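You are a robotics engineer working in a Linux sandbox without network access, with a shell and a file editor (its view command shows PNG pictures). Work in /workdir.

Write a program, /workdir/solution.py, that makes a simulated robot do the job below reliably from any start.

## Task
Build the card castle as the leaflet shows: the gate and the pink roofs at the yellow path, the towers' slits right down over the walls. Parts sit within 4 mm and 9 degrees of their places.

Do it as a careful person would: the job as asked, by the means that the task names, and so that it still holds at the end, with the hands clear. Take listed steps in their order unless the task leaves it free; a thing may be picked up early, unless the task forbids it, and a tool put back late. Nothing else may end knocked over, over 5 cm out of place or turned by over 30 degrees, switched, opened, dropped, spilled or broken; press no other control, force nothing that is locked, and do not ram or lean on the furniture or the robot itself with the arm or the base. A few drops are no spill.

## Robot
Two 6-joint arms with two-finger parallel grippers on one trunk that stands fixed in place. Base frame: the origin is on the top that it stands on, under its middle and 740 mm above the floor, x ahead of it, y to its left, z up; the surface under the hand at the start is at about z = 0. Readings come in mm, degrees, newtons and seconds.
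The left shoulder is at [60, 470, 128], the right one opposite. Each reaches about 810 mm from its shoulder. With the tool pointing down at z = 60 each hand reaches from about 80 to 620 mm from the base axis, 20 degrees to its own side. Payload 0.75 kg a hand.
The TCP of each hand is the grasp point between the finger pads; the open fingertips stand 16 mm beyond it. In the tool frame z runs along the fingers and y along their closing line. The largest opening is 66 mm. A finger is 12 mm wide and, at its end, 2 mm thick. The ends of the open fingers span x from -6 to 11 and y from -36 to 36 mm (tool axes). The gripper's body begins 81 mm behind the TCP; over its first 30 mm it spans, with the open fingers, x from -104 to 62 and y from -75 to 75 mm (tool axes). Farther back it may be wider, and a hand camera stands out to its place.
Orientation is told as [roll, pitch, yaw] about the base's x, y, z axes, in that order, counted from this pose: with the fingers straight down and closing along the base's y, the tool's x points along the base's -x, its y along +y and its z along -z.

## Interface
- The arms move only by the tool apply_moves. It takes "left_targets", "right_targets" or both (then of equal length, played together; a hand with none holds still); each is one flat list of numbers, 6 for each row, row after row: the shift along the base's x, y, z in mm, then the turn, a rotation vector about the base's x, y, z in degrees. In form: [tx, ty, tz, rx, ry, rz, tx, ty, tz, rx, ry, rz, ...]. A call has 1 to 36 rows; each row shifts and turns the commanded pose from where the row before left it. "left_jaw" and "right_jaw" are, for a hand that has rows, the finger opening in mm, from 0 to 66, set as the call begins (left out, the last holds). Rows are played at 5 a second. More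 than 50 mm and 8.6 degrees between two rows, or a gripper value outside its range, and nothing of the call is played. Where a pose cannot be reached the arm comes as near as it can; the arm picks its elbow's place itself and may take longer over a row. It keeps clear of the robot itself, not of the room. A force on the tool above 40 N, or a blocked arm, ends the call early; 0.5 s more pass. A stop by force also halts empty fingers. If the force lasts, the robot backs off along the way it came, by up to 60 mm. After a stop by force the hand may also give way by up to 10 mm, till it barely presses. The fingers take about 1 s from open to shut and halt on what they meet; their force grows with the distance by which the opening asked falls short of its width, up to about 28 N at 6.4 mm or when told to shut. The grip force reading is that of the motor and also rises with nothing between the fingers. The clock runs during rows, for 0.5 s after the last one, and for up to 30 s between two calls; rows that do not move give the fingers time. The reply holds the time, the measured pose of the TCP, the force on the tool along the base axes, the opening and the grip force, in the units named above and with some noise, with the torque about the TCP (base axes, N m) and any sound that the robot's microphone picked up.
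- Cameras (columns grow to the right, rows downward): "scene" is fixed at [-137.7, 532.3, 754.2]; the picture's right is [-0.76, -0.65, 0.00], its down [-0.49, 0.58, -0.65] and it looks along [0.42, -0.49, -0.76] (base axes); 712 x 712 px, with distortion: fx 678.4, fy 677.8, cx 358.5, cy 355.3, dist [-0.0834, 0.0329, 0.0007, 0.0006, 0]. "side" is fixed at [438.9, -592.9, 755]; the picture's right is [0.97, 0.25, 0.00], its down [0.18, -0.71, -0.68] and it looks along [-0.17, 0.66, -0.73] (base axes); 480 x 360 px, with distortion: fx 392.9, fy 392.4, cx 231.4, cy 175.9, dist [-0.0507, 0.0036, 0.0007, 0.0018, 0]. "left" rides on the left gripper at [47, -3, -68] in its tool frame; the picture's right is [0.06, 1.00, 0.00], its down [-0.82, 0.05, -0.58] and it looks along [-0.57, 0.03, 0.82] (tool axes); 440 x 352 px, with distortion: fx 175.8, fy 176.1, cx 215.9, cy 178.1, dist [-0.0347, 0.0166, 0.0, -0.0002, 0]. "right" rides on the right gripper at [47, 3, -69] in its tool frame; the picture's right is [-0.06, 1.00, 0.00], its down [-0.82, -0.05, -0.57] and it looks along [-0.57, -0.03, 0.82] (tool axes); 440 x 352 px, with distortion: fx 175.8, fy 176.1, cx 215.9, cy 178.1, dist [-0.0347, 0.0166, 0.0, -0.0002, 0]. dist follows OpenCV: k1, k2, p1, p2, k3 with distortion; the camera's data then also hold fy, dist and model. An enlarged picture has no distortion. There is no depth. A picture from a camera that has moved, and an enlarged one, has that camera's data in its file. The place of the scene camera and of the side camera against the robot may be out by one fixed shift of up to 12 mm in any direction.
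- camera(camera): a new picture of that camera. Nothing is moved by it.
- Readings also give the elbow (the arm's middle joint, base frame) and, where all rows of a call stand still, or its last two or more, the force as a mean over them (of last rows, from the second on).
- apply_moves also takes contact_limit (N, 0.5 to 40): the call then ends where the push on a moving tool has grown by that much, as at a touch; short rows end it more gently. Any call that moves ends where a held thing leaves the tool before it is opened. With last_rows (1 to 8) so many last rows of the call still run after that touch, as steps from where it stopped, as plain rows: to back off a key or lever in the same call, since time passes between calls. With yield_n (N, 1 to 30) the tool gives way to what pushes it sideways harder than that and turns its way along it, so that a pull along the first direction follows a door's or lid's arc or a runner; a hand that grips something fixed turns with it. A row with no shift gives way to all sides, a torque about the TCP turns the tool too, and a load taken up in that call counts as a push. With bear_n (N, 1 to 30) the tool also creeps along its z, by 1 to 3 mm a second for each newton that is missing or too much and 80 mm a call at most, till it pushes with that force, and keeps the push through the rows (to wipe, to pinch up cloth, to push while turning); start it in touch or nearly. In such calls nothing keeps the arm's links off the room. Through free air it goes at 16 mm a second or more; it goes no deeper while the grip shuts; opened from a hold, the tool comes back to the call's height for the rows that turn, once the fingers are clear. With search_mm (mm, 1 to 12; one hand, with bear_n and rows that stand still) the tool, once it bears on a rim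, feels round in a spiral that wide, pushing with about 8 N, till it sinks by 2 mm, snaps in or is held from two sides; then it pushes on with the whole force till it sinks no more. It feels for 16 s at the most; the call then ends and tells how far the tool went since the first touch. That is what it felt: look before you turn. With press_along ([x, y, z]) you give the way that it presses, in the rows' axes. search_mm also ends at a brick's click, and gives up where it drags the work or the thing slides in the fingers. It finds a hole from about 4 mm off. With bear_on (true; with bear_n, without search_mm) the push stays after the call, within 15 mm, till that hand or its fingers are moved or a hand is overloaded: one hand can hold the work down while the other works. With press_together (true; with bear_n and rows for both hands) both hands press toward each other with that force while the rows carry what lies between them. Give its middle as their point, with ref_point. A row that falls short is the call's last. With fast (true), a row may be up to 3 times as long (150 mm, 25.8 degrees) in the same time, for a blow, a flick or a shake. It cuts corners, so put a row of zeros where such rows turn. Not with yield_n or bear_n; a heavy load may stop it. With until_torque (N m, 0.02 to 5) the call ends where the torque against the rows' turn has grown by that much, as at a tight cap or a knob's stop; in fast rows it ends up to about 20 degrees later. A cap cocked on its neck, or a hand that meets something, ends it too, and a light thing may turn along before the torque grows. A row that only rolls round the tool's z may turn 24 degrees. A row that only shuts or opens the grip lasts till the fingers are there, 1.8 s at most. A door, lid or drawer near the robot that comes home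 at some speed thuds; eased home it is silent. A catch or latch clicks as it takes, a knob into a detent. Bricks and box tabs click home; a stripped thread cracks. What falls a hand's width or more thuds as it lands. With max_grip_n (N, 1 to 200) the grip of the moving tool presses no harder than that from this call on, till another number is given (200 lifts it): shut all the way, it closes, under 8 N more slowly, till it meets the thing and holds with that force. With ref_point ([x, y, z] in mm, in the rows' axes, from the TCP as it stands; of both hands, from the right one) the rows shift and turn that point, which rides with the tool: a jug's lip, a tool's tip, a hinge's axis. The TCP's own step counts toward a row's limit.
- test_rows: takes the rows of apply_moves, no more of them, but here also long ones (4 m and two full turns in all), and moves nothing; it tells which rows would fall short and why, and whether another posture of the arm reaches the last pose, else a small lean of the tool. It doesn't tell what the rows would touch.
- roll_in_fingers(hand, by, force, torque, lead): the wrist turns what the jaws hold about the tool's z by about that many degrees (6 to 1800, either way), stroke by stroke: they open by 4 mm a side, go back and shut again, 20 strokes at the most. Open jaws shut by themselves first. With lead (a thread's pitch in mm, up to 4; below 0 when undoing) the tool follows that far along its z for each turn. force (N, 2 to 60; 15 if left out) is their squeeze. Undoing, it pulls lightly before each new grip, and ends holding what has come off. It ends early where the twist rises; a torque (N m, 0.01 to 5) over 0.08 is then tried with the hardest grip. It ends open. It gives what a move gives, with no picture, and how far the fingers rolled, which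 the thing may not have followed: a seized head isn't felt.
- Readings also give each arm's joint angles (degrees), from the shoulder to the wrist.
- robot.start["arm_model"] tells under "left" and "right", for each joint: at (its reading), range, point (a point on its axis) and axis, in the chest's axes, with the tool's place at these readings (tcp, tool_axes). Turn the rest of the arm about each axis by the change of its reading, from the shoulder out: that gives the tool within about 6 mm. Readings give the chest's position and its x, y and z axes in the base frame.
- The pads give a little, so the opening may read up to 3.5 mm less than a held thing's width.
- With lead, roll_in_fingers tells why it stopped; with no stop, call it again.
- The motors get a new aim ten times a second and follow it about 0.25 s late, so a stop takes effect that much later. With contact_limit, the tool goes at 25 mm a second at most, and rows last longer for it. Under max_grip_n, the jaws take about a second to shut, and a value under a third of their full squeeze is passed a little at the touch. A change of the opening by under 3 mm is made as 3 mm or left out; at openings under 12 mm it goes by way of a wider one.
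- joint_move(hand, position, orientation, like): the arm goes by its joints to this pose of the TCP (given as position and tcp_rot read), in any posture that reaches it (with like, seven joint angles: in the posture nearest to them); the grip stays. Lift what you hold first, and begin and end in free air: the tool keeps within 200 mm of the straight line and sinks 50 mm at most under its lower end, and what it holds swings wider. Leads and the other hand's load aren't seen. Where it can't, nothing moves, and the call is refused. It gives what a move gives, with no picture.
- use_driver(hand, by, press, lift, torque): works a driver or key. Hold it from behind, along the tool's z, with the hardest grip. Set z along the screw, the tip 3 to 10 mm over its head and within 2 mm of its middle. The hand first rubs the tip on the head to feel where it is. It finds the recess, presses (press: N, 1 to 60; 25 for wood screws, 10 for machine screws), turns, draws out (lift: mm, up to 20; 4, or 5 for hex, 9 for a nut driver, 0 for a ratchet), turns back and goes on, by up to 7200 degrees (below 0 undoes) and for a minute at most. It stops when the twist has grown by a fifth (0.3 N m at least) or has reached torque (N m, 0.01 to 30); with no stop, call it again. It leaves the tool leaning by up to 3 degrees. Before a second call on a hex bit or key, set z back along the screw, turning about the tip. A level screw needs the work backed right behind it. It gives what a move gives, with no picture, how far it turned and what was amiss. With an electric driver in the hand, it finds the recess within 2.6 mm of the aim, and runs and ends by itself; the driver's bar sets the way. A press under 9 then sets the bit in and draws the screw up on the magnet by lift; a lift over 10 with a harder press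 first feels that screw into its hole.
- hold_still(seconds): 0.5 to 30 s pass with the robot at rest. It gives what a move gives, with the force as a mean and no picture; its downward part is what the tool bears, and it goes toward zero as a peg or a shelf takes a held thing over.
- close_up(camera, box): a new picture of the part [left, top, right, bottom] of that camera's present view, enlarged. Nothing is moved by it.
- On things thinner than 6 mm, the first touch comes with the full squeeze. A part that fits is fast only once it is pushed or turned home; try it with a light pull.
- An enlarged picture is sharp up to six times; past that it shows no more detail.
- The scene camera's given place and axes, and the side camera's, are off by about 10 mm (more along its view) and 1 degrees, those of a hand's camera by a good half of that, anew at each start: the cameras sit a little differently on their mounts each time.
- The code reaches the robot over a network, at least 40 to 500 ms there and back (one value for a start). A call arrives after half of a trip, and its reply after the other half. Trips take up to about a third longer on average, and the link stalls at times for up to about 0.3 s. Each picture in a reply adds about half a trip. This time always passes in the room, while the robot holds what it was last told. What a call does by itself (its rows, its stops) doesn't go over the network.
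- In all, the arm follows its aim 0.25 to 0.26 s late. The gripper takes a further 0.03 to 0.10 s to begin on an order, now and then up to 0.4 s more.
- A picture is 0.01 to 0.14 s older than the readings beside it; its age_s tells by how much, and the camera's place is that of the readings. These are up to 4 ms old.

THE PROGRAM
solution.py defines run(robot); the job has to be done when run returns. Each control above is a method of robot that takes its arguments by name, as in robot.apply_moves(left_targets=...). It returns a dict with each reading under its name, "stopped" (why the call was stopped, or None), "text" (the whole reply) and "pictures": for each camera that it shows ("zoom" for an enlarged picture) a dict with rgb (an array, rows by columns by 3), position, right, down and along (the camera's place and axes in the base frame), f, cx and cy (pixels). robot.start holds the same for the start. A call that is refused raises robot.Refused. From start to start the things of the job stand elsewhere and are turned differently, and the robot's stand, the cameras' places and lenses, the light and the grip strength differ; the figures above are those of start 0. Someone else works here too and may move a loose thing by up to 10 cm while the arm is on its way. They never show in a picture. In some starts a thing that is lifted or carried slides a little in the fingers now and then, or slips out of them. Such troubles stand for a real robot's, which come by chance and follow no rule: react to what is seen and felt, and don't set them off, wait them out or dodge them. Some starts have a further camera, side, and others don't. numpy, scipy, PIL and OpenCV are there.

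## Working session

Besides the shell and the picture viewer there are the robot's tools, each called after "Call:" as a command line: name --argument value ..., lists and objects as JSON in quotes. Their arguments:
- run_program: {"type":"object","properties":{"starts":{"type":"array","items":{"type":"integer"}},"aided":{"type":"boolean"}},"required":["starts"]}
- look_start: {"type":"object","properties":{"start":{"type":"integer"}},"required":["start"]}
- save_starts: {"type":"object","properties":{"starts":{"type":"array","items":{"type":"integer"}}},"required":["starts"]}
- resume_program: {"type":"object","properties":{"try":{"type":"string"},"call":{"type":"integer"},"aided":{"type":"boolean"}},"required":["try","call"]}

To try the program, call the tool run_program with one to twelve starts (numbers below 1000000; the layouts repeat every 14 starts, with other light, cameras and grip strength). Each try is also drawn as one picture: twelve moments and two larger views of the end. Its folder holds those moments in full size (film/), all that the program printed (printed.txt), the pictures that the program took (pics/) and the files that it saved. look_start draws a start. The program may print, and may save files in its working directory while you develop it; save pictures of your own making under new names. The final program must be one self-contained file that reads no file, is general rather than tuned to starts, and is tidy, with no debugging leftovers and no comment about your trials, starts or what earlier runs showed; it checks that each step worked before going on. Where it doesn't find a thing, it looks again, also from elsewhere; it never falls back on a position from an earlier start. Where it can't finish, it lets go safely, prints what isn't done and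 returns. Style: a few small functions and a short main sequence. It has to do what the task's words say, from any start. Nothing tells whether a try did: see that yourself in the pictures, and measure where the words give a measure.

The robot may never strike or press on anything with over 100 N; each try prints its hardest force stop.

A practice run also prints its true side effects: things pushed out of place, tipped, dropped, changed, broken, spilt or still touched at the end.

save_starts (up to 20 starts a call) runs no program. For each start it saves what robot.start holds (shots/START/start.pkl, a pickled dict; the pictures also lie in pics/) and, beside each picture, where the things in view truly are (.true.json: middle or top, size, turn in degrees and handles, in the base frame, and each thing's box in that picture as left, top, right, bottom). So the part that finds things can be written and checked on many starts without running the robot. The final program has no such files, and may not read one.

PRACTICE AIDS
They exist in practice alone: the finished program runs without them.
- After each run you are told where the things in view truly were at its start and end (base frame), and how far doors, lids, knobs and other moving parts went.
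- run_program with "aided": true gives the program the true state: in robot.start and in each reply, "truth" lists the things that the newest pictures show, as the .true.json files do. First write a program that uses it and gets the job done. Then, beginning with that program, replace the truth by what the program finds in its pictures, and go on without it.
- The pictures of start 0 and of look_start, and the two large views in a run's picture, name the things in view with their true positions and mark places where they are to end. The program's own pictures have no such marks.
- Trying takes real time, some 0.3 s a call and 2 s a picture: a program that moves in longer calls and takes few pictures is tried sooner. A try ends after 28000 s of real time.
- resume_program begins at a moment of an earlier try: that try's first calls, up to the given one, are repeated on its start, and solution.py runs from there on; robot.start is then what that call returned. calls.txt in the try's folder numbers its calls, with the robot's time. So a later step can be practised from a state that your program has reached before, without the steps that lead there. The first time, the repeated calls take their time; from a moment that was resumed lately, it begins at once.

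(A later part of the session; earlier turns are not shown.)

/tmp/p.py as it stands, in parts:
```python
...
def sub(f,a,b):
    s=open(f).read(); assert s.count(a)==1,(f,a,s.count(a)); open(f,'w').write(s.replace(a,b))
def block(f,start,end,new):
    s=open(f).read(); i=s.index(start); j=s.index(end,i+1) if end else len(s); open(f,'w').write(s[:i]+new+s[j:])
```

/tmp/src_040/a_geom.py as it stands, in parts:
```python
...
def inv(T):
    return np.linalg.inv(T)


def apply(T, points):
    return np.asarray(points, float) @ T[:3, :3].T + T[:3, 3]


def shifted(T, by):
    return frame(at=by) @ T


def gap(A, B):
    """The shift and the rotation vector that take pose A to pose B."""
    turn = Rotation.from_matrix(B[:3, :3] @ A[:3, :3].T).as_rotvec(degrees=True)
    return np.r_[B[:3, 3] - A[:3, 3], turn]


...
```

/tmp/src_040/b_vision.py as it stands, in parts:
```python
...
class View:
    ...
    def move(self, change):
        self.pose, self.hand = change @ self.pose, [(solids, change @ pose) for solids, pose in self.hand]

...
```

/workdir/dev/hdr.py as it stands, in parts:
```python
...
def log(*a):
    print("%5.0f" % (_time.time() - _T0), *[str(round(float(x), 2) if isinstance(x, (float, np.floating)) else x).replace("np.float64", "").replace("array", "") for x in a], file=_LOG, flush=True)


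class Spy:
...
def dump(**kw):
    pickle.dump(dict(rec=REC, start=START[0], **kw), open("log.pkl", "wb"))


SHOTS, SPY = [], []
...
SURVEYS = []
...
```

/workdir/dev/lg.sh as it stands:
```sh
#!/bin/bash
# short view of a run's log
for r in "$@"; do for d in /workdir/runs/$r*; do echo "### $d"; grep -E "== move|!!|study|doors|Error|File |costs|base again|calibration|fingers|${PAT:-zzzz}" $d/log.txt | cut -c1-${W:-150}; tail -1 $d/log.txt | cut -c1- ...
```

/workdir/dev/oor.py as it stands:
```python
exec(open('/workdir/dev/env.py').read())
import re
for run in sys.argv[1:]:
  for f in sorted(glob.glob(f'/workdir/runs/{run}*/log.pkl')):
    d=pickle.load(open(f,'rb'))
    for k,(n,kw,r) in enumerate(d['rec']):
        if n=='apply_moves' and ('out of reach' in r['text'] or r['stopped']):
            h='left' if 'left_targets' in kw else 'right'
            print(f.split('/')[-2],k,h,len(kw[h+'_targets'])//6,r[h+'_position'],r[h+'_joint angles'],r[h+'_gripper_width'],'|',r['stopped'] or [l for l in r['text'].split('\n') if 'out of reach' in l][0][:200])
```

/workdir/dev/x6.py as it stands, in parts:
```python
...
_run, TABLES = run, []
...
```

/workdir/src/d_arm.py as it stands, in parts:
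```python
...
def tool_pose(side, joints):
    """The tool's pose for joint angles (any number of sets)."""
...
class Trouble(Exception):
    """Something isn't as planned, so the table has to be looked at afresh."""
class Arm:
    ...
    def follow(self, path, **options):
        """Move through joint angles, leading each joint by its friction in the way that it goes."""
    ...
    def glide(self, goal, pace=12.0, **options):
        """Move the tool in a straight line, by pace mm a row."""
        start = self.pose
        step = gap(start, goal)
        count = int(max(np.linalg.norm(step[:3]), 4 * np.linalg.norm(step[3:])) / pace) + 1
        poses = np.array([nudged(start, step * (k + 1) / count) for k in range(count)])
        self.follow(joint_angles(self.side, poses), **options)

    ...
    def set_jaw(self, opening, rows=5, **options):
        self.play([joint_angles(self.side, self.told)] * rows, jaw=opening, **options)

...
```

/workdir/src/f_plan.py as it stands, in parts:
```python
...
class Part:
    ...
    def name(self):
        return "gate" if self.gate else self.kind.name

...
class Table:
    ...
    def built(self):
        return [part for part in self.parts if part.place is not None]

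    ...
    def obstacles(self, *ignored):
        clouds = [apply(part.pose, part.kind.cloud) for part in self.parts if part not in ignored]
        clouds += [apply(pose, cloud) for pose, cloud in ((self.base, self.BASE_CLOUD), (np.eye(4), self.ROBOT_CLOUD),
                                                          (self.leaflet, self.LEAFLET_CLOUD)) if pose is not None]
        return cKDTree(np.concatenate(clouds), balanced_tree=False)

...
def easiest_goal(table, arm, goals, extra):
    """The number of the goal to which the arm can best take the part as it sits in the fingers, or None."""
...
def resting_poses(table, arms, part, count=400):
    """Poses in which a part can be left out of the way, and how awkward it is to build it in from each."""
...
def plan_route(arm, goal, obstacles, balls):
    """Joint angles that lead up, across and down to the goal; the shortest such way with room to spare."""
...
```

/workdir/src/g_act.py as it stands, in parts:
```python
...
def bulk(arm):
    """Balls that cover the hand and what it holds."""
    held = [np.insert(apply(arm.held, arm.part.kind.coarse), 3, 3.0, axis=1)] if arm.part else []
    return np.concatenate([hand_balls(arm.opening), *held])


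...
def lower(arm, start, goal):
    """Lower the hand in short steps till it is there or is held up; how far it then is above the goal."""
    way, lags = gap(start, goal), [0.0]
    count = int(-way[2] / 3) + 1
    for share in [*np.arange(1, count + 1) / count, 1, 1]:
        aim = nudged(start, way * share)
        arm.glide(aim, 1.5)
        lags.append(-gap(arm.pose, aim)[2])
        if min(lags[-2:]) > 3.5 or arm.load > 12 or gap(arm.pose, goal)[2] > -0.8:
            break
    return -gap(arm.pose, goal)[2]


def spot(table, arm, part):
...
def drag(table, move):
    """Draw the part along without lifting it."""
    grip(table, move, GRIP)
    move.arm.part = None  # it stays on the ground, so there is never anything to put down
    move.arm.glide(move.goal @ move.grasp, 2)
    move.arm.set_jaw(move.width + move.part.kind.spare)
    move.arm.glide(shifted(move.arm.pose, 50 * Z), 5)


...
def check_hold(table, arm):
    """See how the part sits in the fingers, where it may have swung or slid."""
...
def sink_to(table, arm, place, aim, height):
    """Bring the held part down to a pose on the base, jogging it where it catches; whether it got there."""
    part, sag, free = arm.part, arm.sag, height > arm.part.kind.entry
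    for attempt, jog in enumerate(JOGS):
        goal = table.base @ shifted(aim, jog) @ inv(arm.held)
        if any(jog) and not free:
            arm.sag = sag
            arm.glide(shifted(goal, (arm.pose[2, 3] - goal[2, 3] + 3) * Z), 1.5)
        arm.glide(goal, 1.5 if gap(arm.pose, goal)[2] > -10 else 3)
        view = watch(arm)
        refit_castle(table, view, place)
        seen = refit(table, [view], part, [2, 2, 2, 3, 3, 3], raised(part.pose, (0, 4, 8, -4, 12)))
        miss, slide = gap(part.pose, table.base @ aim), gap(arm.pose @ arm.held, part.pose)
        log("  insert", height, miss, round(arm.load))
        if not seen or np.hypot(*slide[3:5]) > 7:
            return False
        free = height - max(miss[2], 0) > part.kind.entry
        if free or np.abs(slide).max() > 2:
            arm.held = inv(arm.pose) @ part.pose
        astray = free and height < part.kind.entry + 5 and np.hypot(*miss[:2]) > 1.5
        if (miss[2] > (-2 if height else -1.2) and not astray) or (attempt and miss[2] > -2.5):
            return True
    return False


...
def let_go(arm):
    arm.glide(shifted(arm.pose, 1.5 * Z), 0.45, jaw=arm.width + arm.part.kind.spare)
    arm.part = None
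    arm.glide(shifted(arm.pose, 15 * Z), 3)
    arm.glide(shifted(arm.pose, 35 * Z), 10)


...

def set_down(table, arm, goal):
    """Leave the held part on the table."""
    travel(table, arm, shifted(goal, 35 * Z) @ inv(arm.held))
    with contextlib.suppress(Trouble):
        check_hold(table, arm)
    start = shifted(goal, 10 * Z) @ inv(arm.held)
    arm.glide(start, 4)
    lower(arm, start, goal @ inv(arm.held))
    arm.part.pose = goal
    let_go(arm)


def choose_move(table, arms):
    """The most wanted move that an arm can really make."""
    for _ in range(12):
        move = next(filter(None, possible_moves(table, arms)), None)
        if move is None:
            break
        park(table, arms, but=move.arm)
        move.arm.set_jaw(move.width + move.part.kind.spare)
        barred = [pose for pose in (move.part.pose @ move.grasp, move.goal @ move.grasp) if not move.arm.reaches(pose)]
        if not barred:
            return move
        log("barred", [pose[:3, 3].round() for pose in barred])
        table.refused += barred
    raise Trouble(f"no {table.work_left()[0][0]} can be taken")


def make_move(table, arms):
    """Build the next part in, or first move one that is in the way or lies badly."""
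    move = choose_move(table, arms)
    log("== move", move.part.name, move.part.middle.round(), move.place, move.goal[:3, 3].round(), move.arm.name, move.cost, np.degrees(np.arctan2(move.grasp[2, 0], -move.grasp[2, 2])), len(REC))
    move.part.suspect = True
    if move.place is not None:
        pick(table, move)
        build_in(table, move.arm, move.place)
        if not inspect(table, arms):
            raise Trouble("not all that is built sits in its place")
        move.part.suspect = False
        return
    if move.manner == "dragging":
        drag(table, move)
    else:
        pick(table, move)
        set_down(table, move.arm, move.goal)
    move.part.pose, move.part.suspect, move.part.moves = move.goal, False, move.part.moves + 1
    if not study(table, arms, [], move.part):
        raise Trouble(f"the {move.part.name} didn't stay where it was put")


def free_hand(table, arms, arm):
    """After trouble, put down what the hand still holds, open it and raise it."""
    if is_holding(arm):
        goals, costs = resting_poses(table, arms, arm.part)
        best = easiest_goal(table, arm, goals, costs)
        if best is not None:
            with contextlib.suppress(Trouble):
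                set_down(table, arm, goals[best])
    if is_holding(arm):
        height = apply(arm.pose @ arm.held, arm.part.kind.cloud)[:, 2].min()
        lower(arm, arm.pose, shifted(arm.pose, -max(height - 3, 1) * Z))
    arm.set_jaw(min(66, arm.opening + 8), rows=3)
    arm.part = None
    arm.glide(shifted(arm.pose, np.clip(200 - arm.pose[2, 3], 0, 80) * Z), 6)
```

Call:
run_program --starts '[11,6,1,3,7,10]' --aided true

```text
start 11: the program ran to its end; ended at 984 s after 770 calls; force stops 0; side effects: none; picture: runs/041_start11/film.png
truly, at the start (base frame, mm): castle base middle [173.0, -42.0, 10.0], turned 85.0 degrees; gate wall middle [38.0, 201.0, 38.0], turned -90.0 degrees; slit tower middle [190.0, 285.0, 54.0], turned 29.0 degrees; pink tower roof middle [7.0, -256.0, 39.0], turned -172.0 degrees; castle wall middle [83.0, 202.0, 38.0], turned -90.0 degrees; slit tower middle [204.0, 160.0, 54.0], turned 110.0 degrees; pink tower roof middle [104.0, -298.0, 39.0], turned 89.0 degrees; castle wall middle [128.0, 202.0, 38.0], turned -90.0 degrees; slit tower middle [212.0, -204.0, 54.0], turned -147.0 degrees; blue tower roof middle [2.0, -330.0, 39.0], turned 5.0 degrees; castle wall middle [-7.0, 201.0, 38.0], turned -90.0 degrees; slit tower middle [168.0, -290.0, 54.0], turned -5.0 degrees; blue tower roof middle [105.0, -212.0, 39.0], turned 89.0 degrees; coin chute middle [330.0, -695.0, 46.0], turned -180.0 degrees; tower board middle [104.0, -255.0, 3.0], turned -91.0 degrees; wall board middle [108.0, 202.0, 10.0], turned -90.0 degrees
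truly, at the end (base frame, mm): castle base middle [173.0, -42.0, 10.0], turned 85.0 degrees; gate wall middle [237.0, -48.0, 44.0], turned -95.0 degrees; slit tower middle [114.0, 28.0, 60.0], turned -96.0 degrees; pink tower roof middle [244.0, 16.0, 130.0], turned 155.0 degrees; castle wall middle [108.0, -36.0, 44.0], turned -95.0 degrees; slit tower middle [243.0, 17.0, 60.0], turned 175.0 degrees; pink tower roof middle [232.0, -113.0, 130.0], turned 87.0 degrees; castle wall middle [178.0, 23.0, 44.0], turned -5.0 degrees; slit tower middle [232.0, -113.0, 60.0], turned 86.0 degrees; blue tower roof middle [114.0, 28.0, 130.0], turned -45.0 degrees; castle wall middle [167.0, -107.0, 44.0], turned -5.0 degrees; slit tower middle [103.0, -102.0, 60.0], turned -4.0 degrees; blue tower roof middle [103.0, -102.0, 130.0], turned 99.0 degrees; castle leaflet middle [422.0, -80.0, 133.0], turned -86.0 degrees; tower board middle [104.0, -255.0, 3.0], turned -91.0 degrees; wall board middle [108.0, 202.0, 10.0], turned -90.0 degrees
Looking again: a blue roof isn't where it was.
The castle is built.

start 6: the program ran to its end; ended at 995 s after 678 calls; force stops 0; side effects: none; picture: runs/041_start6/film.png
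truly, at the start (base frame, mm): castle base middle [166.0, 26.0, 10.0], turned -90.0 degrees; gate wall middle [74.0, 264.0, 38.0], turned -90.0 degrees; slit tower middle [217.0, 312.0, 54.0], turned 156.0 degrees; pink tower roof middle [20.0, -148.0, 39.0], turned -84.0 degrees; castle wall middle [119.0, 264.0, 38.0], turned -90.0 degrees; slit tower middle [209.0, 192.0, 54.0], turned -135.0 degrees; pink tower roof middle [140.0, -248.0, 39.0], turned 82.0 degrees; castle wall middle [164.0, 264.0, 38.0], turned -90.0 degrees; slit tower middle [258.0, -146.0, 54.0], turned 157.0 degrees; blue tower roof middle [16.0, -285.0, 36.0], turned 112.0 degrees; castle wall middle [29.0, 265.0, 38.0], turned -90.0 degrees; slit tower middle [256.0, -259.0, 54.0], turned -142.0 degrees; blue tower roof middle [153.0, -163.0, 39.0], turned 82.0 degrees; tower board middle [147.0, -205.0, 3.0], turned -98.0 degrees; coin chute middle [330.0, -645.0, 46.0], turned 180.0 degrees; wall board middle [144.0, 264.0, 10.0], turned -90.0 degrees
truly, at the end (base frame, mm): castle base middle [166.0, 25.0, 10.0], turned -90.0 degrees; gate wall middle [101.0, 26.0, 44.0], turned -90.0 degrees; slit tower middle [232.0, 90.0, 60.0], turned 180.0 degrees; pink tower roof middle [102.0, 90.0, 130.0], turned -99.0 degrees; castle wall middle [167.0, 90.0, 44.0], turned 0.0 degrees; slit tower middle [102.0, 91.0, 60.0], turned -91.0 degrees; pink tower roof middle [101.0, -39.0, 130.0], turned 63.0 degrees; castle wall middle [231.0, 24.0, 44.0], turned -90.0 degrees; slit tower middle [231.0, -40.0, 60.0], turned 89.0 degrees; blue tower roof middle [233.0, 90.0, 130.0], turned 23.0 degrees; castle wall middle [165.0, -40.0, 44.0], turned -1.0 degrees; slit tower middle [101.0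, -39.0, 60.0], turned 0.0 degrees; blue tower roof middle [231.0, -40.0, 130.0], turned 87.0 degrees; castle leaflet middle [455.0, 47.0, 133.0], turned -78.0 degrees; wall board middle [144.0, 264.0, 10.0], turned -90.0 degrees; tower board middle [147.0, -205.0, 3.0], turned -98.0 degrees
The castle is built.

start 1: the program ran to its end; ended at 1246 s after 760 calls; force stops 0; side effects: none; picture: runs/041_start1/film.png
truly, at the start (base frame, mm): castle base middle [210.0, -4.0, 10.0], turned -92.0 degrees; gate wall middle [55.0, 200.0, 38.0], turned -90.0 degrees; slit tower middle [239.0, 270.0, 54.0], turned -45.0 degrees; pink tower roof middle [44.0, -201.0, 39.0], turned 79.0 degrees; castle wall middle [100.0, 200.0, 38.0], turned -90.0 degrees; slit tower middle [257.0, 141.0, 54.0], turned 93.0 degrees; pink tower roof middle [153.0, -305.0, 39.0], turned -18.0 degrees; castle wall middle [145.0, 200.0, 38.0], turned -90.0 degrees; slit tower middle [309.0, -152.0, 22.0], turned 158.0 degrees; blue tower roof middle [28.0, -286.0, 39.0], turned 79.0 degrees; castle wall middle [10.0, 200.0, 38.0], turned -90.0 degrees; slit tower middle [307.0, -313.0, 44.0], turned -93.0 degrees; blue tower roof middle [133.0, -218.0, 39.0], turned 79.0 degrees; coin chute middle [330.0, -695.0, 46.0], turned 180.0 degrees; tower board middle [125.0, -260.0, 3.0], turned -101.0 degrees; castle leaflet middle [443.0, -105.0, 133.0], turned -94.0 degrees
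truly, at the end (base frame, mm): castle base middle [210.0, -4.0, 10.0], turned -92.0 degrees; gate wall middle [146.0, -2.0, 44.0], turned -92.0 degrees; slit tower middle [277.0, 58.0, 60.0], turned 178.0 degrees; pink tower roof middle [148.0, 62.0, 130.0], turned 69.0 degrees; castle wall middle [212.0, 61.0, 44.0], turned -2.0 degrees; slit tower middle [274.0, -71.0, 60.0], turned 88.0 degrees; pink tower roof middle [144.0, -67.0, 130.0], turned -59.0 degrees; castle wall middle [275.0, -7.0, 44.0], turned -92.0 degrees; slit tower middle [148.0, 63.0, 60.0], turned -92.0 degrees; blue tower roof middle [278.0, 58.0, 130.0], turned 15.0 degrees; castle wall middle [208.0, -69.0, 44.0], turned -1.0 degrees; slit tower middle [144.0, -67.0, 60.0], turned -2.0 degrees; blue tower roof middle [274.0, -72.0, 130.0], turned 81.0 degrees; castle leaflet middle [443.0, -105.0, 133.0], turned -94.0 degrees; tower board middle [125.0, -260.0, 3.0], turned -101.0 degrees; wall board middle [125.0, 200.0, 10.0], turned -90.0 degrees
Looking again: stopped in row 23 (left hand): the held thing left the tool; the commanded pose is now the measured one.
The castle is built.

start 3: the program ran to its end; ended at 1320 s after 867 calls; force stops 0; side effects: none; picture: runs/041_start3/film.png
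truly, at the start (base frame, mm): castle base middle [201.0, -26.0, 10.0], turned -92.0 degrees; gate wall middle [44.0, 218.0, 38.0], turned -93.0 degrees; slit tower middle [201.0, 281.0, 54.0], turned -106.0 degrees; pink tower roof middle [36.0, -179.0, 39.0], turned -73.0 degrees; castle wall middle [89.0, 216.0, 38.0], turned -93.0 degrees; slit tower middle [209.0, 144.0, 54.0], turned 170.0 degrees; pink tower roof middle [142.0, -301.0, 39.0], turned 83.0 degrees; castle wall middle [134.0, 214.0, 38.0], turned -93.0 degrees; slit tower middle [248.0, -195.0, 54.0], turned 52.0 degrees; blue tower roof middle [26.0, -288.0, 39.0], turned -60.0 degrees; castle wall middle [-1.0, 220.0, 38.0], turned -93.0 degrees; slit tower middle [273.0, -325.0, 54.0], turned 22.0 degrees; blue tower roof middle [152.0, -215.0, 39.0], turned 83.0 degrees; tower board middle [147.0, -258.0, 3.0], turned -97.0 degrees; coin chute middle [330.0, -695.0, 46.0], turned -180.0 degrees; castle leaflet middle [443.0, -65.0, 133.0], turned -90.0 degrees
truly, at the end (base frame, mm): castle base middle [201.0, -26.0, 10.0], turned -92.0 degrees; gate wall middle [136.0, -25.0, 44.0], turned -92.0 degrees; slit tower middle [138.0, 40.0, 60.0], turned -92.0 degrees; pink tower roof middle [138.0, 40.0, 130.0], turned -84.0 degrees; castle wall middle [203.0, 39.0, 44.0], turned -1.0 degrees; slit tower middle [268.0, 37.0, 60.0], turned 178.0 degrees; pink tower roof middle [134.0, -89.0, 130.0], turned 78.0 degrees; castle wall middle [266.0, -27.0, 44.0], turned -92.0 degrees; slit tower middle [134.0, -89.0, 60.0], turned -1.0 degrees; blue tower roof middle [268.0, 37.0, 130.0], turned -107.0 degrees; castle wall middle [199.0, -91.0, 44.0], turned -2.0 degrees; slit tower middle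 [263.0, -93.0, 60.0], turned 89.0 degrees; blue tower roof middle [263.0, -93.0, 130.0], turned 84.0 degrees; castle leaflet middle [443.0, -65.0, 133.0], turned -90.0 degrees; tower board middle [147.0, -258.0, 3.0], turned -97.0 degrees; wall board middle [114.0, 215.0, 10.0], turned -93.0 degrees
Looking again: stopped in row 14 (left hand): the held thing left the tool; the commanded pose is now the measured one.
Looking again: not all that is built sits in its place.
Looking again: a pink roof isn't where it was.
The castle is built.

start 7: the program ran to its end; ended at 1282 s after 862 calls; force stops 1, the hardest at 40 N; side effects: none; picture: runs/041_start7/film.png
truly, at the start (base frame, mm): castle base middle [192.0, 28.0, 10.0], turned 79.0 degrees; gate wall middle [245.0, -200.0, 38.0], turned 90.0 degrees; slit tower middle [101.0, -330.0, 48.0], turned 141.0 degrees; pink tower roof middle [299.0, 231.0, 39.0], turned -49.0 degrees; castle wall middle [200.0, -200.0, 38.0], turned 90.0 degrees; slit tower middle [37.0, -135.0, 54.0], turned -165.0 degrees; pink tower roof middle [178.0, 326.0, 39.0], turned 26.0 degrees; castle wall middle [155.0, -200.0, 38.0], turned 90.0 degrees; slit tower middle [43.0, 233.0, 54.0], turned -164.0 degrees; blue tower roof middle [284.0, 319.0, 39.0], turned 40.0 degrees; castle wall middle [290.0, -200.0, 38.0], turned 90.0 degrees; slit tower middle [-42.0, 274.0, 22.0], turned -97.0 degrees; blue tower roof middle [171.0, 227.0, 39.0], turned -92.0 degrees; tower board middle [173.0, 270.0, 3.0], turned 88.0 degrees; wall board middle [175.0, -200.0, 10.0], turned 90.0 degrees
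truly, at the end (base frame, mm): castle base middle [193.0, 31.0, 10.0], turned 80.0 degrees; gate wall middle [257.0, 20.0, 44.0], turned 79.0 degrees; slit tower middle [245.0, -44.0, 60.0], turned 79.0 degrees; pink tower roof middle [246.0, -44.0, 130.0], turned 13.0 degrees; castle wall middle [204.0, 95.0, 44.0], turned -11.0 degrees; slit tower middle [268.0, 83.0, 60.0], turned 171.0 degrees; pink tower roof middle [269.0, 84.0, 130.0], turned 30.0 degrees; castle wall middle [129.0, 41.0, 44.0], turned 80.0 degrees; slit tower middle [140.0, 107.0, 60.0], turned -99.0 degrees; blue tower roof middle [118.0, -21.0, 130.0], turned 44.0 degrees; castle wall middle [180.0, -33.0, 44.0], turned 170.0 degrees; slit tower middle [118.0, -21.0, 60.0], turned -11.0 degrees; blue tower roof middle [141.0, 107.0, 130.0], turned -103.0 degrees; tower board middle [173.0, 270.0, 3.0], turned 88.0 degrees; wall board middle [174.0, -201.0, 10.0], turned 90.0 degrees
Looking again: stopped in row 2 (left hand): the force on the tool passed its limit at 40 N (the readings are from after the stop); the commanded pose is now the measured one.
The castle is built.

start 10: the program ran to its end; ended at 1332 s after 873 calls; force stops 0; side effects: none; picture: runs/041_start10/film.png
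truly, at the start (base frame, mm): castle base middle [184.0, -7.0, 10.0], turned -91.0 degrees; gate wall middle [87.0, 215.0, 38.0], turned -94.0 degrees; slit tower middle [236.0, 273.0, 54.0], turned 144.0 degrees; pink tower roof middle [0.0, -174.0, 36.0], turned -8.0 degrees; castle wall middle [132.0, 211.0, 38.0], turned -94.0 degrees; slit tower middle [217.0, 152.0, 54.0], turned -13.0 degrees; pink tower roof middle [145.0, -345.0, 39.0], turned -26.0 degrees; castle wall middle [177.0, 208.0, 38.0], turned -94.0 degrees; slit tower middle [224.0, -122.0, 31.0], turned 7.0 degrees; blue tower roof middle [14.0, -282.0, 39.0], turned 0.0 degrees; castle wall middle [42.0, 218.0, 38.0], turned -94.0 degrees; slit tower middle [226.0, -305.0, 54.0], turned -118.0 degrees; blue tower roof middle [148.0, -222.0, 39.0], turned 85.0 degrees; castle leaflet middle [461.0, -93.0, 133.0], turned -96.0 degrees; tower board middle [144.0, -264.0, 3.0], turned -95.0 degrees; wall board middle [157.0, 210.0, 10.0], turned -94.0 degrees
truly, at the end (base frame, mm): castle base middle [184.0, -7.0, 10.0], turned -92.0 degrees; gate wall middle [119.0, -6.0, 44.0], turned -91.0 degrees; slit tower middle [251.0, 56.0, 60.0], turned 178.0 degrees; pink tower roof middle [122.0, 60.0, 130.0], turned -46.0 degrees; castle wall middle [186.0, 58.0, 44.0], turned -1.0 degrees; slit tower middle [117.0, -70.0, 60.0], turned -2.0 degrees; pink tower roof middle [118.0, -70.0, 130.0], turned -51.0 degrees; castle wall middle [249.0, -9.0, 44.0], turned -91.0 degrees; slit tower middle [121.0, 60.0, 60.0], turned -92.0 degrees; blue tower roof middle [251.0, 56.0, 130.0], turned -54.0 degrees; castle wall middle [182.0, -72.0, 44.0], turned -2.0 degrees; slit tower middle [247.0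, -73.0, 60.0], turned 88.0 degrees; blue tower roof middle [247.0, -73.0, 130.0], turned 83.0 degrees; castle leaflet middle [461.0, -93.0, 133.0], turned -96.0 degrees; tower board middle [144.0, -264.0, 3.0], turned -95.0 degrees; wall board middle [157.0, 210.0, 10.0], turned -94.0 degrees
Looking again: stopped in row 4 (left hand): the held thing left the tool; the commanded pose is now the measured one.
Looking again: the pink roof didn't stay where it was put.
The castle is built.
```

```bash
cd /workdir; W=170 dev/lg.sh 041_start7 041_start3 041_start10 | grep -v -E "costs|fingers|calibration|doors"; python3 dev/oor.py 041
```

```text
### /workdir/runs/041_start7
  141 study wall [ 238. -202.   40.] [-0.43  0.09  0.27  0.39  0.82  0.12] 0.92 #0 #1 #2
  153 study wall [ 148. -202.   39.] [ 1.61  0.16  0.87  0.56 -1.36  0.37] 0.85 #3 #4 #5
  159 study tower [  30. -136.   54.] [ 0.08 -0.3   0.33 -0.34 -0.04 -0.48] 0.86 #6 #7 #8
  167 study tower [ 38. 232.  54.] [ 0.81 -0.95  1.02 -0.12  0.16  0.07] 0.94 #9 #10 #11
  172 study tower [  93. -332.   48.] [ 0.13  0.14  1.75  0.12  0.19 -0.37] 0.92 #12 #13 #14
  183 study tower [-47. 273.  23.] [ 1.02 -0.28  1.15  0.75 -0.61 -0.08] 0.76 #15 #16 #17
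  205 == move gate [ 238. -202.   40.] 0 [249.  15.  12.] right 0.34 -20.0 134
  229 == move wall [ 148. -202.   39.] 2 [122.  38.  13.] right 1.38 -40.0 177
  250 == move wall [ 283. -202.   40.] 3 [173. -38.  13.] right 2.92 -25.0 215
  272 == move wall [ 193. -202.   39.] 1 [198.  90.  12.] right 4.17 -30.0 254
  296 == move tower [  93. -332.   48.] 4 [237. -50.  13.] right 0.16 -30.0 297
  479 == move tower [ 38. 232.  54.] 6 [133. 104.  12.] left 0.95 -40.0 409
  543 == move tower [  30. -136.   54.] 5 [262.  81.  12.] right 2.22 -50.0 470
  606 == move tower [-47. 273.  23.] None [289. 482.  22.] left 28.04 -135.0 531
  646 !! TROUBLE stopped in row 2 (left hand): the force on the tool passed its limit at 40 N (the readings are from after the stop); the commanded pose is now the measur
  678 base again [-0.55  0.75 -1.02  0.14 -0.05 -0.12] 0.89
  703 study tower [229. 440.  22.] [ 1.48  0.78  0.68  0.05 -0.08 -0.19] 0.86 #388 #389 #390
  712 == move tower [229. 440.  22.] None [270. 426.   0.] left 3.86 -55.0 611
  734 study tower [272. 425.  47.] [ 1.6  -0.84 -0.28 -0.   -0.11  0.37] 0.93 #397 #398 #399
  735 == move tower [272. 425.  47.] 7 [110. -23.  12.] left 1.38 -40.0 644
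  783 == move blue roof [165. 226.  41.] 10 [134. 105.  99.] left 0.15 -30.0 708
  803 == move blue roof [277. 318.  39.] 11 [111. -23. 100.] left 1.36 -40.0 747
  824 == move pink roof [171. 325.  40.] 9 [262.  82.  98.] left 0.01 -20.0 786
  844 == move pink roof [292. 230.  39.] 8 [239. -46.  99.] left 0.12 -25.0 824
  870    built gate 0 [ 0.07 -0.22 -0.05  0.21  0.22 -0.1 ] ([257.0, 20.0, 44.0], 79.0, 0)
### /workdir/runs/041_start3
  141 study wall [ 51. 219.  38.] [ 1.34 -1.83 -1.29 -1.2  -2.19  0.48] 0.95 #0 #1 #2
  154 study tower [ 257. -194.   53.] [ 0.21 -0.09  0.38 -0.28  0.27 -0.78] 0.95 #3 #4 #5
  161 study tower [ 282. -325.   53.] [ 0.39 -0.4   0.85 -0.58  0.03 -0.23] 0.96 #6 #7 #8
  166 study tower [208. 282.  54.] [-0.32  0.17  0.37  0.02 -0.1  -5.31] 0.99 #9 #10 #11
  176 study tower [217. 145.  54.] [ 1.1  -0.28  0.24 -0.45 -0.96 -0.2 ] 0.96 #12 #13 #14
  202 == move gate [ 51. 219.  38.] 0 [144. -23.  12.] left 1.54 -40.0 131
  210 !! TROUBLE stopped in row 14 (left hand): the held thing left the tool; the commanded pose is now the measured one 145
  238 base again [ 2.11  3.21  0.75  0.24  0.03 -0.06] 0.83
  266 study wall [148. -24.  44.] [ 0.25  0.39 -0.59  0.13 -0.31 -0.39] 0.74 #24 #25 #26
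  268 == move wall [ 96. 217.  39.] 3 [211.  40.  12.] left 0.57 -25.0 209
  290 == move wall [141. 216.  39.] 2 [272. -30.  11.] left 1.68 -10.0 248
  313 == move wall [  5. 221.  41.] 1 [206. -93.  12.] left 2.52 -40.0 288
  340 == move tower [ 282. -325.   53.] 6 [270. -95.  13.] right 0.01 -20.0 332
  405 == move tower [217. 145.  54.] 7 [274.  35.  11.] left 0.01 -20.0 401
  454 == move tower [ 257. -194.   53.] 5 [140. -91.  12.] right 0.21 -30.0 465
  505 == move tower [208. 282.  54.] 4 [148.  44.  16.] left 0.4 -30.0 528
  547 == move blue roof [ 160. -214.   40.] 10 [270. -93.  99.] right 0.01 -20.0 591
  571 == move blue roof [  33. -288.   39.] 11 [279.  39. 102.] right 0.93 -30.0 631
  596 !! TROUBLE not all that is built sits in its place 669
  623 base again [-2.41 -1.9  -3.05 -0.01 -0.14  0.28] 0.87
  638 study blue roof [276.  38. 131.] [ 0.2  -1.65 -1.29 -1.2  -1.36  3.27] 0.86 #471 #472 #473
  640 == move pink roof [ 150. -300.   40.] 9 [142. -88. 100.] right 0.15 -30.0 732
  643 !! TROUBLE a pink roof isn't where it was 734
  672 base again [ 0.71  0.68 -0.83  0.12 -0.1   0.05] 0.87
  681 == move pink roof [ 208. -284.   40.] 9 [142. -88.  99.] right 0.2 -30.0 789
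  703 == move pink roof [  44. -179.   39.] 8 [146.  42. 100.] right 1.35 -45.0 829
  726    built gate 0 [ 0.06  0.12 -0.07 -0.07 -0.01 -0.22] ([136.0, -25.0, 44.0], -92.0, 0)
### /workdir/runs/041_start10
  144 study wall [ 88. 212.  39.] [ 0.81 -1.5  -0.49 -1.11 -0.99  0.27] 0.95 #0 #1 #2
  151 study tower [ 221. -309.   53.] [-0.89 -0.18  0.78 -0.02  0.09  0.33] 0.96 #3 #4 #5
  156 study tower [237. 270.  53.] [ 0.99 -0.11  0.63  0.09 -0.3  -0.1 ] 0.98 #6 #7 #8
  165 study tower [217. 150.  54.] [-0.07  0.97 -0.03  0.48  0.6   0.32] 0.91 #9 #10 #11
  171 study tower [ 221. -125.   32.] [-0.56  0.19  1.27 -0.92  0.08 -0.13] 0.87 #15 #16 #17
  228 == move tower [ 221. -125.   32.] None [324. 432.   0.] left 1.37 -30.0 129
  253 study tower [325. 432.  46.] [ 0.38 -0.18 -1.3   0.26  0.57 -0.45] 0.93 #24 #25 #26
  254 == move gate [ 88. 212.  39.] 0 [117.  -7.  12.] left 1.38 -40.0 163
  262 !! TROUBLE stopped in row 4 (left hand): the held thing left the tool; the commanded pose is now the measured one 175
  290 base again [ 0.31  0.48 -1.08  0.09 -0.    0.11] 0.88
  301 study gate [ 88. 211.  39.] [-0.38 -1.28  0.25 -0.3  -0.18 -0.  ] 0.86 #32 #33 #34
  302 == move gate [ 88. 211.  39.] 0 [117.  -7.  12.] left 3.69 -30.0 236
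  333 == move wall [132. 209.  39.] 3 [184.  54.  12.] left 1.28 -25.0 274
  357 == move wall [177. 206.  38.] 2 [246. -13.  12.] left 1.85 -5.0 313
  381 == move wall [ 42. 216.  40.] 1 [179. -75.  13.] left 3.72 -45.0 351
  407 == move tower [ 221. -309.   53.] 6 [244. -78.  12.] right 0.01 -20.0 393
  455 == move tower [237. 270.  53.] 7 [248.  51.  11.] left 0.01 -20.0 452
  503 == move tower [325. 432.  46.] 4 [119.  57.  13.] left 0.66 -30.0 518
  541 == move tower [217. 150.  54.] 5 [114. -73.  13.] left 1.79 -40.0 579
  602 == move blue roof [ 144. -224.   40.] 10 [244. -77.  98.] right 0.01 -20.0 638
  622 == move blue roof [  10. -284.   40.] 11 [250.  53.  98.] right 1.57 -45.0 676
  654 == move pink roof [ 140. -348.   39.] 9 [115. -72. 101.] right 1.48 -30.0 715
  679 == move pink roof [  -4. -176.   38.] None [ 202. -264.   10.] right 8.07 -65.0 753
  700 study pink roof [ 201. -259.   40.] [ 3.57 -6.05 -0.16 -8.08 -1.36 -3.34] 0.3 #517 #518 #519
  700 !! TROUBLE the pink roof didn't stay where it was put 781
  726 base again [ 0.28  0.18 -0.68  0.09 -0.05  0.5 ] 0.9
  732 == move pink roof [ 205. -266.   40.] 8 [119.  58.  99.] right 1.57 -40.0 836
  756    built gate 0 [0.15 0.01 0.03 0.07 0.37 0.1 ] ([119.0, -6.0, 44.0], -91.0, 0)
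041_start1 253 left 23 [208.4, -63.6, 109.5] [69.5, 20.1, 0.0, 95.4, 29.7, 28.9, -43.0] 21.4 | stopped in row 23 (left hand): the held thing left the tool; the commanded pose is now the measured one
041_start10 174 left 4 [98.2, 218.5, 126.0] [58.3, -0.8, 0.0, 120.7, 29.9, 88.3, -134.9] 22.3 | stopped in row 4 (left hand): the held thing left the tool; the commanded pose is now the measured one
041_start3 144 left 14 [150.4, -16.2, 107.1] [65.8, 43.7, 0.0, 55.5, 36.6, 101.8, -117.4] 0.0 | stopped in row 14 (left hand): the held thing left the tool; the commanded pose is now the measured one
041_start7 548 left 4 [292.2, 479.6, 41.8] [-30.8, 35.0, 0.0, 115.9, 34.8, 103.8, -147.1] 61.8 | stopped in row 2 (left hand): the force on the tool passed its limit at 40 N (the readings are from after the stop); the commanded pose is now the measured one
```

```bash
cd /workdir; cat dev/jt.py; python3 dev/jt.py 041_start7 left 536 549; grep -A14 "606 == move" runs/041_start7/log.txt | cut -c1-150
```

```text
# told vs read joints: run hand call0 call1
exec(open('/workdir/dev/env.py').read())
def trace(d,h):
    side=1 if h=='left' else -1; told=read_pose(d['start'],h)
    for k,(n,kw,r) in enumerate(d['rec']):
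        if n=='apply_moves' and h+'_targets' in kw:
            for row in np.reshape(kw[h+'_targets'],(-1,6)): told=nudged(told,row)
            read=read_pose(r,h)
            if r['stopped'] or 'out of reach' in r['text']: told=read
            yield k,len(kw[h+'_targets'])//6,joint_angles(side,told),joint_angles(side,read),told,read,r
if __name__=='__main__':
    d=load(sys.argv[1]); h=sys.argv[2]; last=None
    for k,n,qt,qr,told,read,r in trace(d,h):
        if int(sys.argv[3])<=k<=int(sys.argv[4]): print(k,n,qr.round(1),'moved',(qr-last).round(2),'slack',(qt-qr).round(2),gap(read,told)[:3].round(1))
        last=qr
536 3 [-69.4  -3.2 149.6 -48.8  62.  155.1] moved [-0.    0.56  0.4  -1.09 -1.05  1.75] slack [ 0.13  0.13  0.26 -0.51 -0.39  0.51] [-0.  -0.3 -1.1]
537 2 [-69.3  -2.7 149.6 -49.   61.4 155.9] moved [ 0.08  0.46  0.04 -0.17 -0.56  0.82] slack [ 0.09  0.33  0.3  -0.52 -0.26  0.41] [-0.7  0.6 -1.4]
538 3 [-69.7  -1.7 149.9 -49.3  60.8 156.4] moved [-0.42  1.02  0.25 -0.29 -0.62  0.5 ] slack [ 0.28  0.1   0.2  -0.46 -0.01  0.47] [-0.1 -0.1 -0.2]
539 2 [-69.2  -1.1 149.9 -49.6  60.7 157.3] moved [ 0.5   0.55  0.04 -0.32 -0.12  0.87] slack [ 0.22  0.05  0.15 -0.37 -0.18  0.23] [ 0.3 -0.5 -0.4]
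540 8 [-69.2  -1.  149.9 -49.5  60.6 157.1] moved [-0.03  0.12 -0.03  0.12 -0.03 -0.17] slack [ 0.25 -0.07  0.18 -0.49 -0.15  0.4 ] [ 0.2 -0.8  0.1]
541 7 [-69.2  -5.  148.9 -47.4  64.  152.8] moved [ 0.03 -3.97 -0.98  2.11  3.35 -4.31] slack [ 0.23 -0.84 -0.29 -0.38  0.12  0.1 ] [ 1.2 -3.9  3.8]
542 4 [-69.3 -11.2 146.9 -45.   69.6 146.1] moved [-0.07 -6.28 -2.04  2.37  5.59 -6.7 ] slack [ 0.29 -0.85 -0.38 -0.22  0.28  0.27] [ 1.3 -3.   4.4]
544 21 [ 31.4  31.6 116.9 -35.2 105.9 147.5] moved [100.67  42.88 -29.94   9.77  36.34   1.36] slack [-0.06 -0.03 -0.67 -0.01 -0.03  0.18] [ 3.   1.5 -0. ]
546 7 [ 31.   34.9 116.2 -34.8 103.6 148.1] moved [-0.43  3.25 -0.75  0.47 -2.35  0.61] slack [-0.09  0.92 -0.92  0.3  -0.58  1.65] [ 2.7  1.9 -5.8]
547 6 [ 30.8  35.1 116.  -34.7 103.6 147.4] moved [-0.14  0.17 -0.22  0.01  0.06 -0.75] slack [ 0.35  1.97 -1.03  0.66 -1.47  3.82] [  1.6   3.8 -12.8]
548 4 [ 30.8  35.  115.9 -34.8 103.8 147.1] moved [-0.01 -0.08 -0.04 -0.06  0.2  -0.27] slack [0. 0. 0. 0. 0. 0.] [0. 0. 0.]
549 3 [ 30.8  35.  115.9 -34.8 103.9 146.9] moved [-0.01 -0.   -0.02 -0.01  0.03 -0.14] slack [ 0.01  0.    0.02  0.01 -0.03  0.14] [-0.1  0.  -0.1]
  606 == move tower [-47. 273.  23.] None [289. 482.  22.] left 28.04 -135.0 531
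  609 refit tower [-0.79  2.63 -0.74 -5.89  0.81  0.01] 0.74 [223] #366
  613 refit tower [-0.37 -0.1   0.22 -0.64  0.07  0.  ] 0.65 [150] #367
  615 gripped 42.6 6.0 [-0.15 -0.32  0.86 -0.21 -0.09 -0.07]
  624 refit tower [ -1.9    0.9    3.14  -3.98 -35.35   4.33] 0.56 [62] #368
  624 slits 78.99 78.88 0 1 0
  624 refit tower [ 0.02 -0.04  0.01  0.12  0.01 -0.18] 0.56 [61] #369
  641 refit tower [ 0.09  0.51  0.05  3.92 -1.11 -0.43] 0.5 [76] #370
  646 !! TROUBLE stopped in row 2 (left hand): the force on the tool passed its limit at 40 N (the readings are from after the stop); the commanded po
  651 base [ 0.13 -0.17  0.25  0.04  0.02 -0.02] 0.86 194 #371
  651 base [-0.   -0.01 -0.   -0.    0.02 -0.  ] 0.85 193 #372
  651 base [-0.89  0.65  1.72  0.91 -0.58  0.02] 0.85 224 #373
  651 refit tower [ 0.04  0.05  0.05 -0.12 -0.01 -0.02] 0.67 [147] #374 #375
  651    built tower 6 [ 0.23 -0.41  0.41  0.26 -0.1  -0.03] ([141.0, 106.0, 60.0], -99.0, 0)
  651 refit tower [-0.08  0.05  0.03 -0.08 -0.02  0.04] 0.75 [244] #376 #377
```

```bash
cd /workdir; cat > /tmp/e.py <<'E'
exec(open('/tmp/p.py').read())
f='src/g_act.py'
block(f,'def set_down(','def choose_move(','''def set_down(table, arms, arm, goal=None):
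    """Leave the held part on the table: at the goal, if there is one and the hand can still take it there."""
    for arrived in (False, True, True, True):
        if goal is None or easiest_goal(table, arm, goal[None], 0) is None:
            goals, costs = resting_poses(table, arms, arm.part)
            best = easiest_goal(table, arm, goals, costs)
            if best is None:
                break
            goal = goals[best]
        elif arrived:
            start = shifted(goal, 10 * Z) @ inv(arm.held)
            arm.glide(start, 4)
            lower(arm, start, goal @ inv(arm.held))
            arm.part.pose = goal
            return let_go(arm)
        travel(table, arm, shifted(goal, 35 * Z) @ inv(arm.held))
        with contextlib.suppress(Trouble):
            check_hold(table, arm)
    raise Trouble(f"there is nowhere to put the {arm.part.name}")


''')
sub(f,'''        set_down(table, move.arm, move.goal)
    move.part.pose, move.part.suspect, move.part.moves = move.goal, False, move.part.moves + 1
''','''        set_down(table, arms, move.arm, move.goal)
    move.part.suspect, move.part.moves = False, move.part.moves + 1
''')
sub(f,'''    move.arm.set_jaw(move.width + move.part.kind.spare)
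    move.arm.glide(shifted(move.arm.pose, 50 * Z), 5)
''','''    move.part.pose = move.goal
    move.arm.set_jaw(move.width + move.part.kind.spare)
    move.arm.glide(shifted(move.arm.pose, 50 * Z), 5)
''')
sub(f,'''        goals, costs = resting_poses(table, arms, arm.part)
        best = easiest_goal(table, arm, goals, costs)
        if best is not None:
            with contextlib.suppress(Trouble):
                set_down(table, arm, goals[best])
''','''        with contextlib.suppress(Trouble):
            set_down(table, arms, arm)
''')
sub(f,'''    way, lags = gap(start, goal), [0.0]
''','''    way, lags, sag = gap(start, goal), [0.0], arm.sag
''')
sub(f,'''            break
    return -gap(arm.pose, goal)[2]
''','''            break
    arm.sag = sag
    return -gap(arm.pose, goal)[2]
''')
E
python3 /tmp/e.py
cat > dev/x8.py <<'E'


# harness: lets the part go somewhere on its way, then leaves the rest to the program
DROP_KINDS, DROP_MAX, STOP_AT = ("wall",), 2, 4
PATIENCE = 5
_travel, _make_move, _DROPS, _RNG = travel, make_move, [], []


def travel(table, arm, goal, **options):
    if not _RNG:
        _RNG.append(np.random.default_rng(int(abs(table.base[0, 3]) * 1000)))
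    rng, part = _RNG[0], arm.part
    far = np.linalg.norm(gap(arm.pose, goal)[:2]) > 90
    if part is None or not far or part.kind.name.split()[-1] not in DROP_KINDS or len(_DROPS) >= DROP_MAX or any(n == len(table.built()) for n in _DROPS) or rng.random() > 0.55:
        return _travel(table, arm, goal, **options)
    _DROPS.append(len(table.built()))
    route = [arm.joints, *plan_route(arm, goal, table.obstacles(arm.part), bulk(arm))]
    dense = np.concatenate([np.linspace(a, b, int(np.abs(a - b).max() / 4) + 2)[1:] for a, b in zip(route, route[1:])])
    way = np.r_[0, np.cumsum(np.linalg.norm(np.diff(tool_pose(arm.side, dense)[:, :3, 3], axis=0), axis=1))]
    share = rng.uniform(0.05, 0.95)
    k = min(np.searchsorted(way, share * way[-1]), len(dense) - 1)
    arm.follow(dense[:k + 1])
    log("!! DROP", part.name, apply(arm.pose @ arm.held, part.kind.top / 2 * Z), share)
    arm.follow([*dense[k:k + 3], dense[min(k + 2, len(dense) - 1)]], jaw=min(66, arm.opening + 14))
    arm.set_jaw(min(66, arm.opening + 14), rows=2)
    raise Trouble("dropped")


class _Enough(BaseException):
    pass


def make_move(table, arms):
    if len(table.built()) >= STOP_AT:
        raise _Enough()
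    _make_move(table, arms)


def run(robot):
    try:
        _run(Spy(robot))
    except _Enough:
        print("enough built")
    except BaseException:
        import traceback; log(traceback.format_exc()); print(traceback.format_exc())
    dump(shots=SHOTS, surveys=SURVEYS)
E
dev/mk.sh dev/x6.py dev/x8.py
```

```text
2018 solution.py
```

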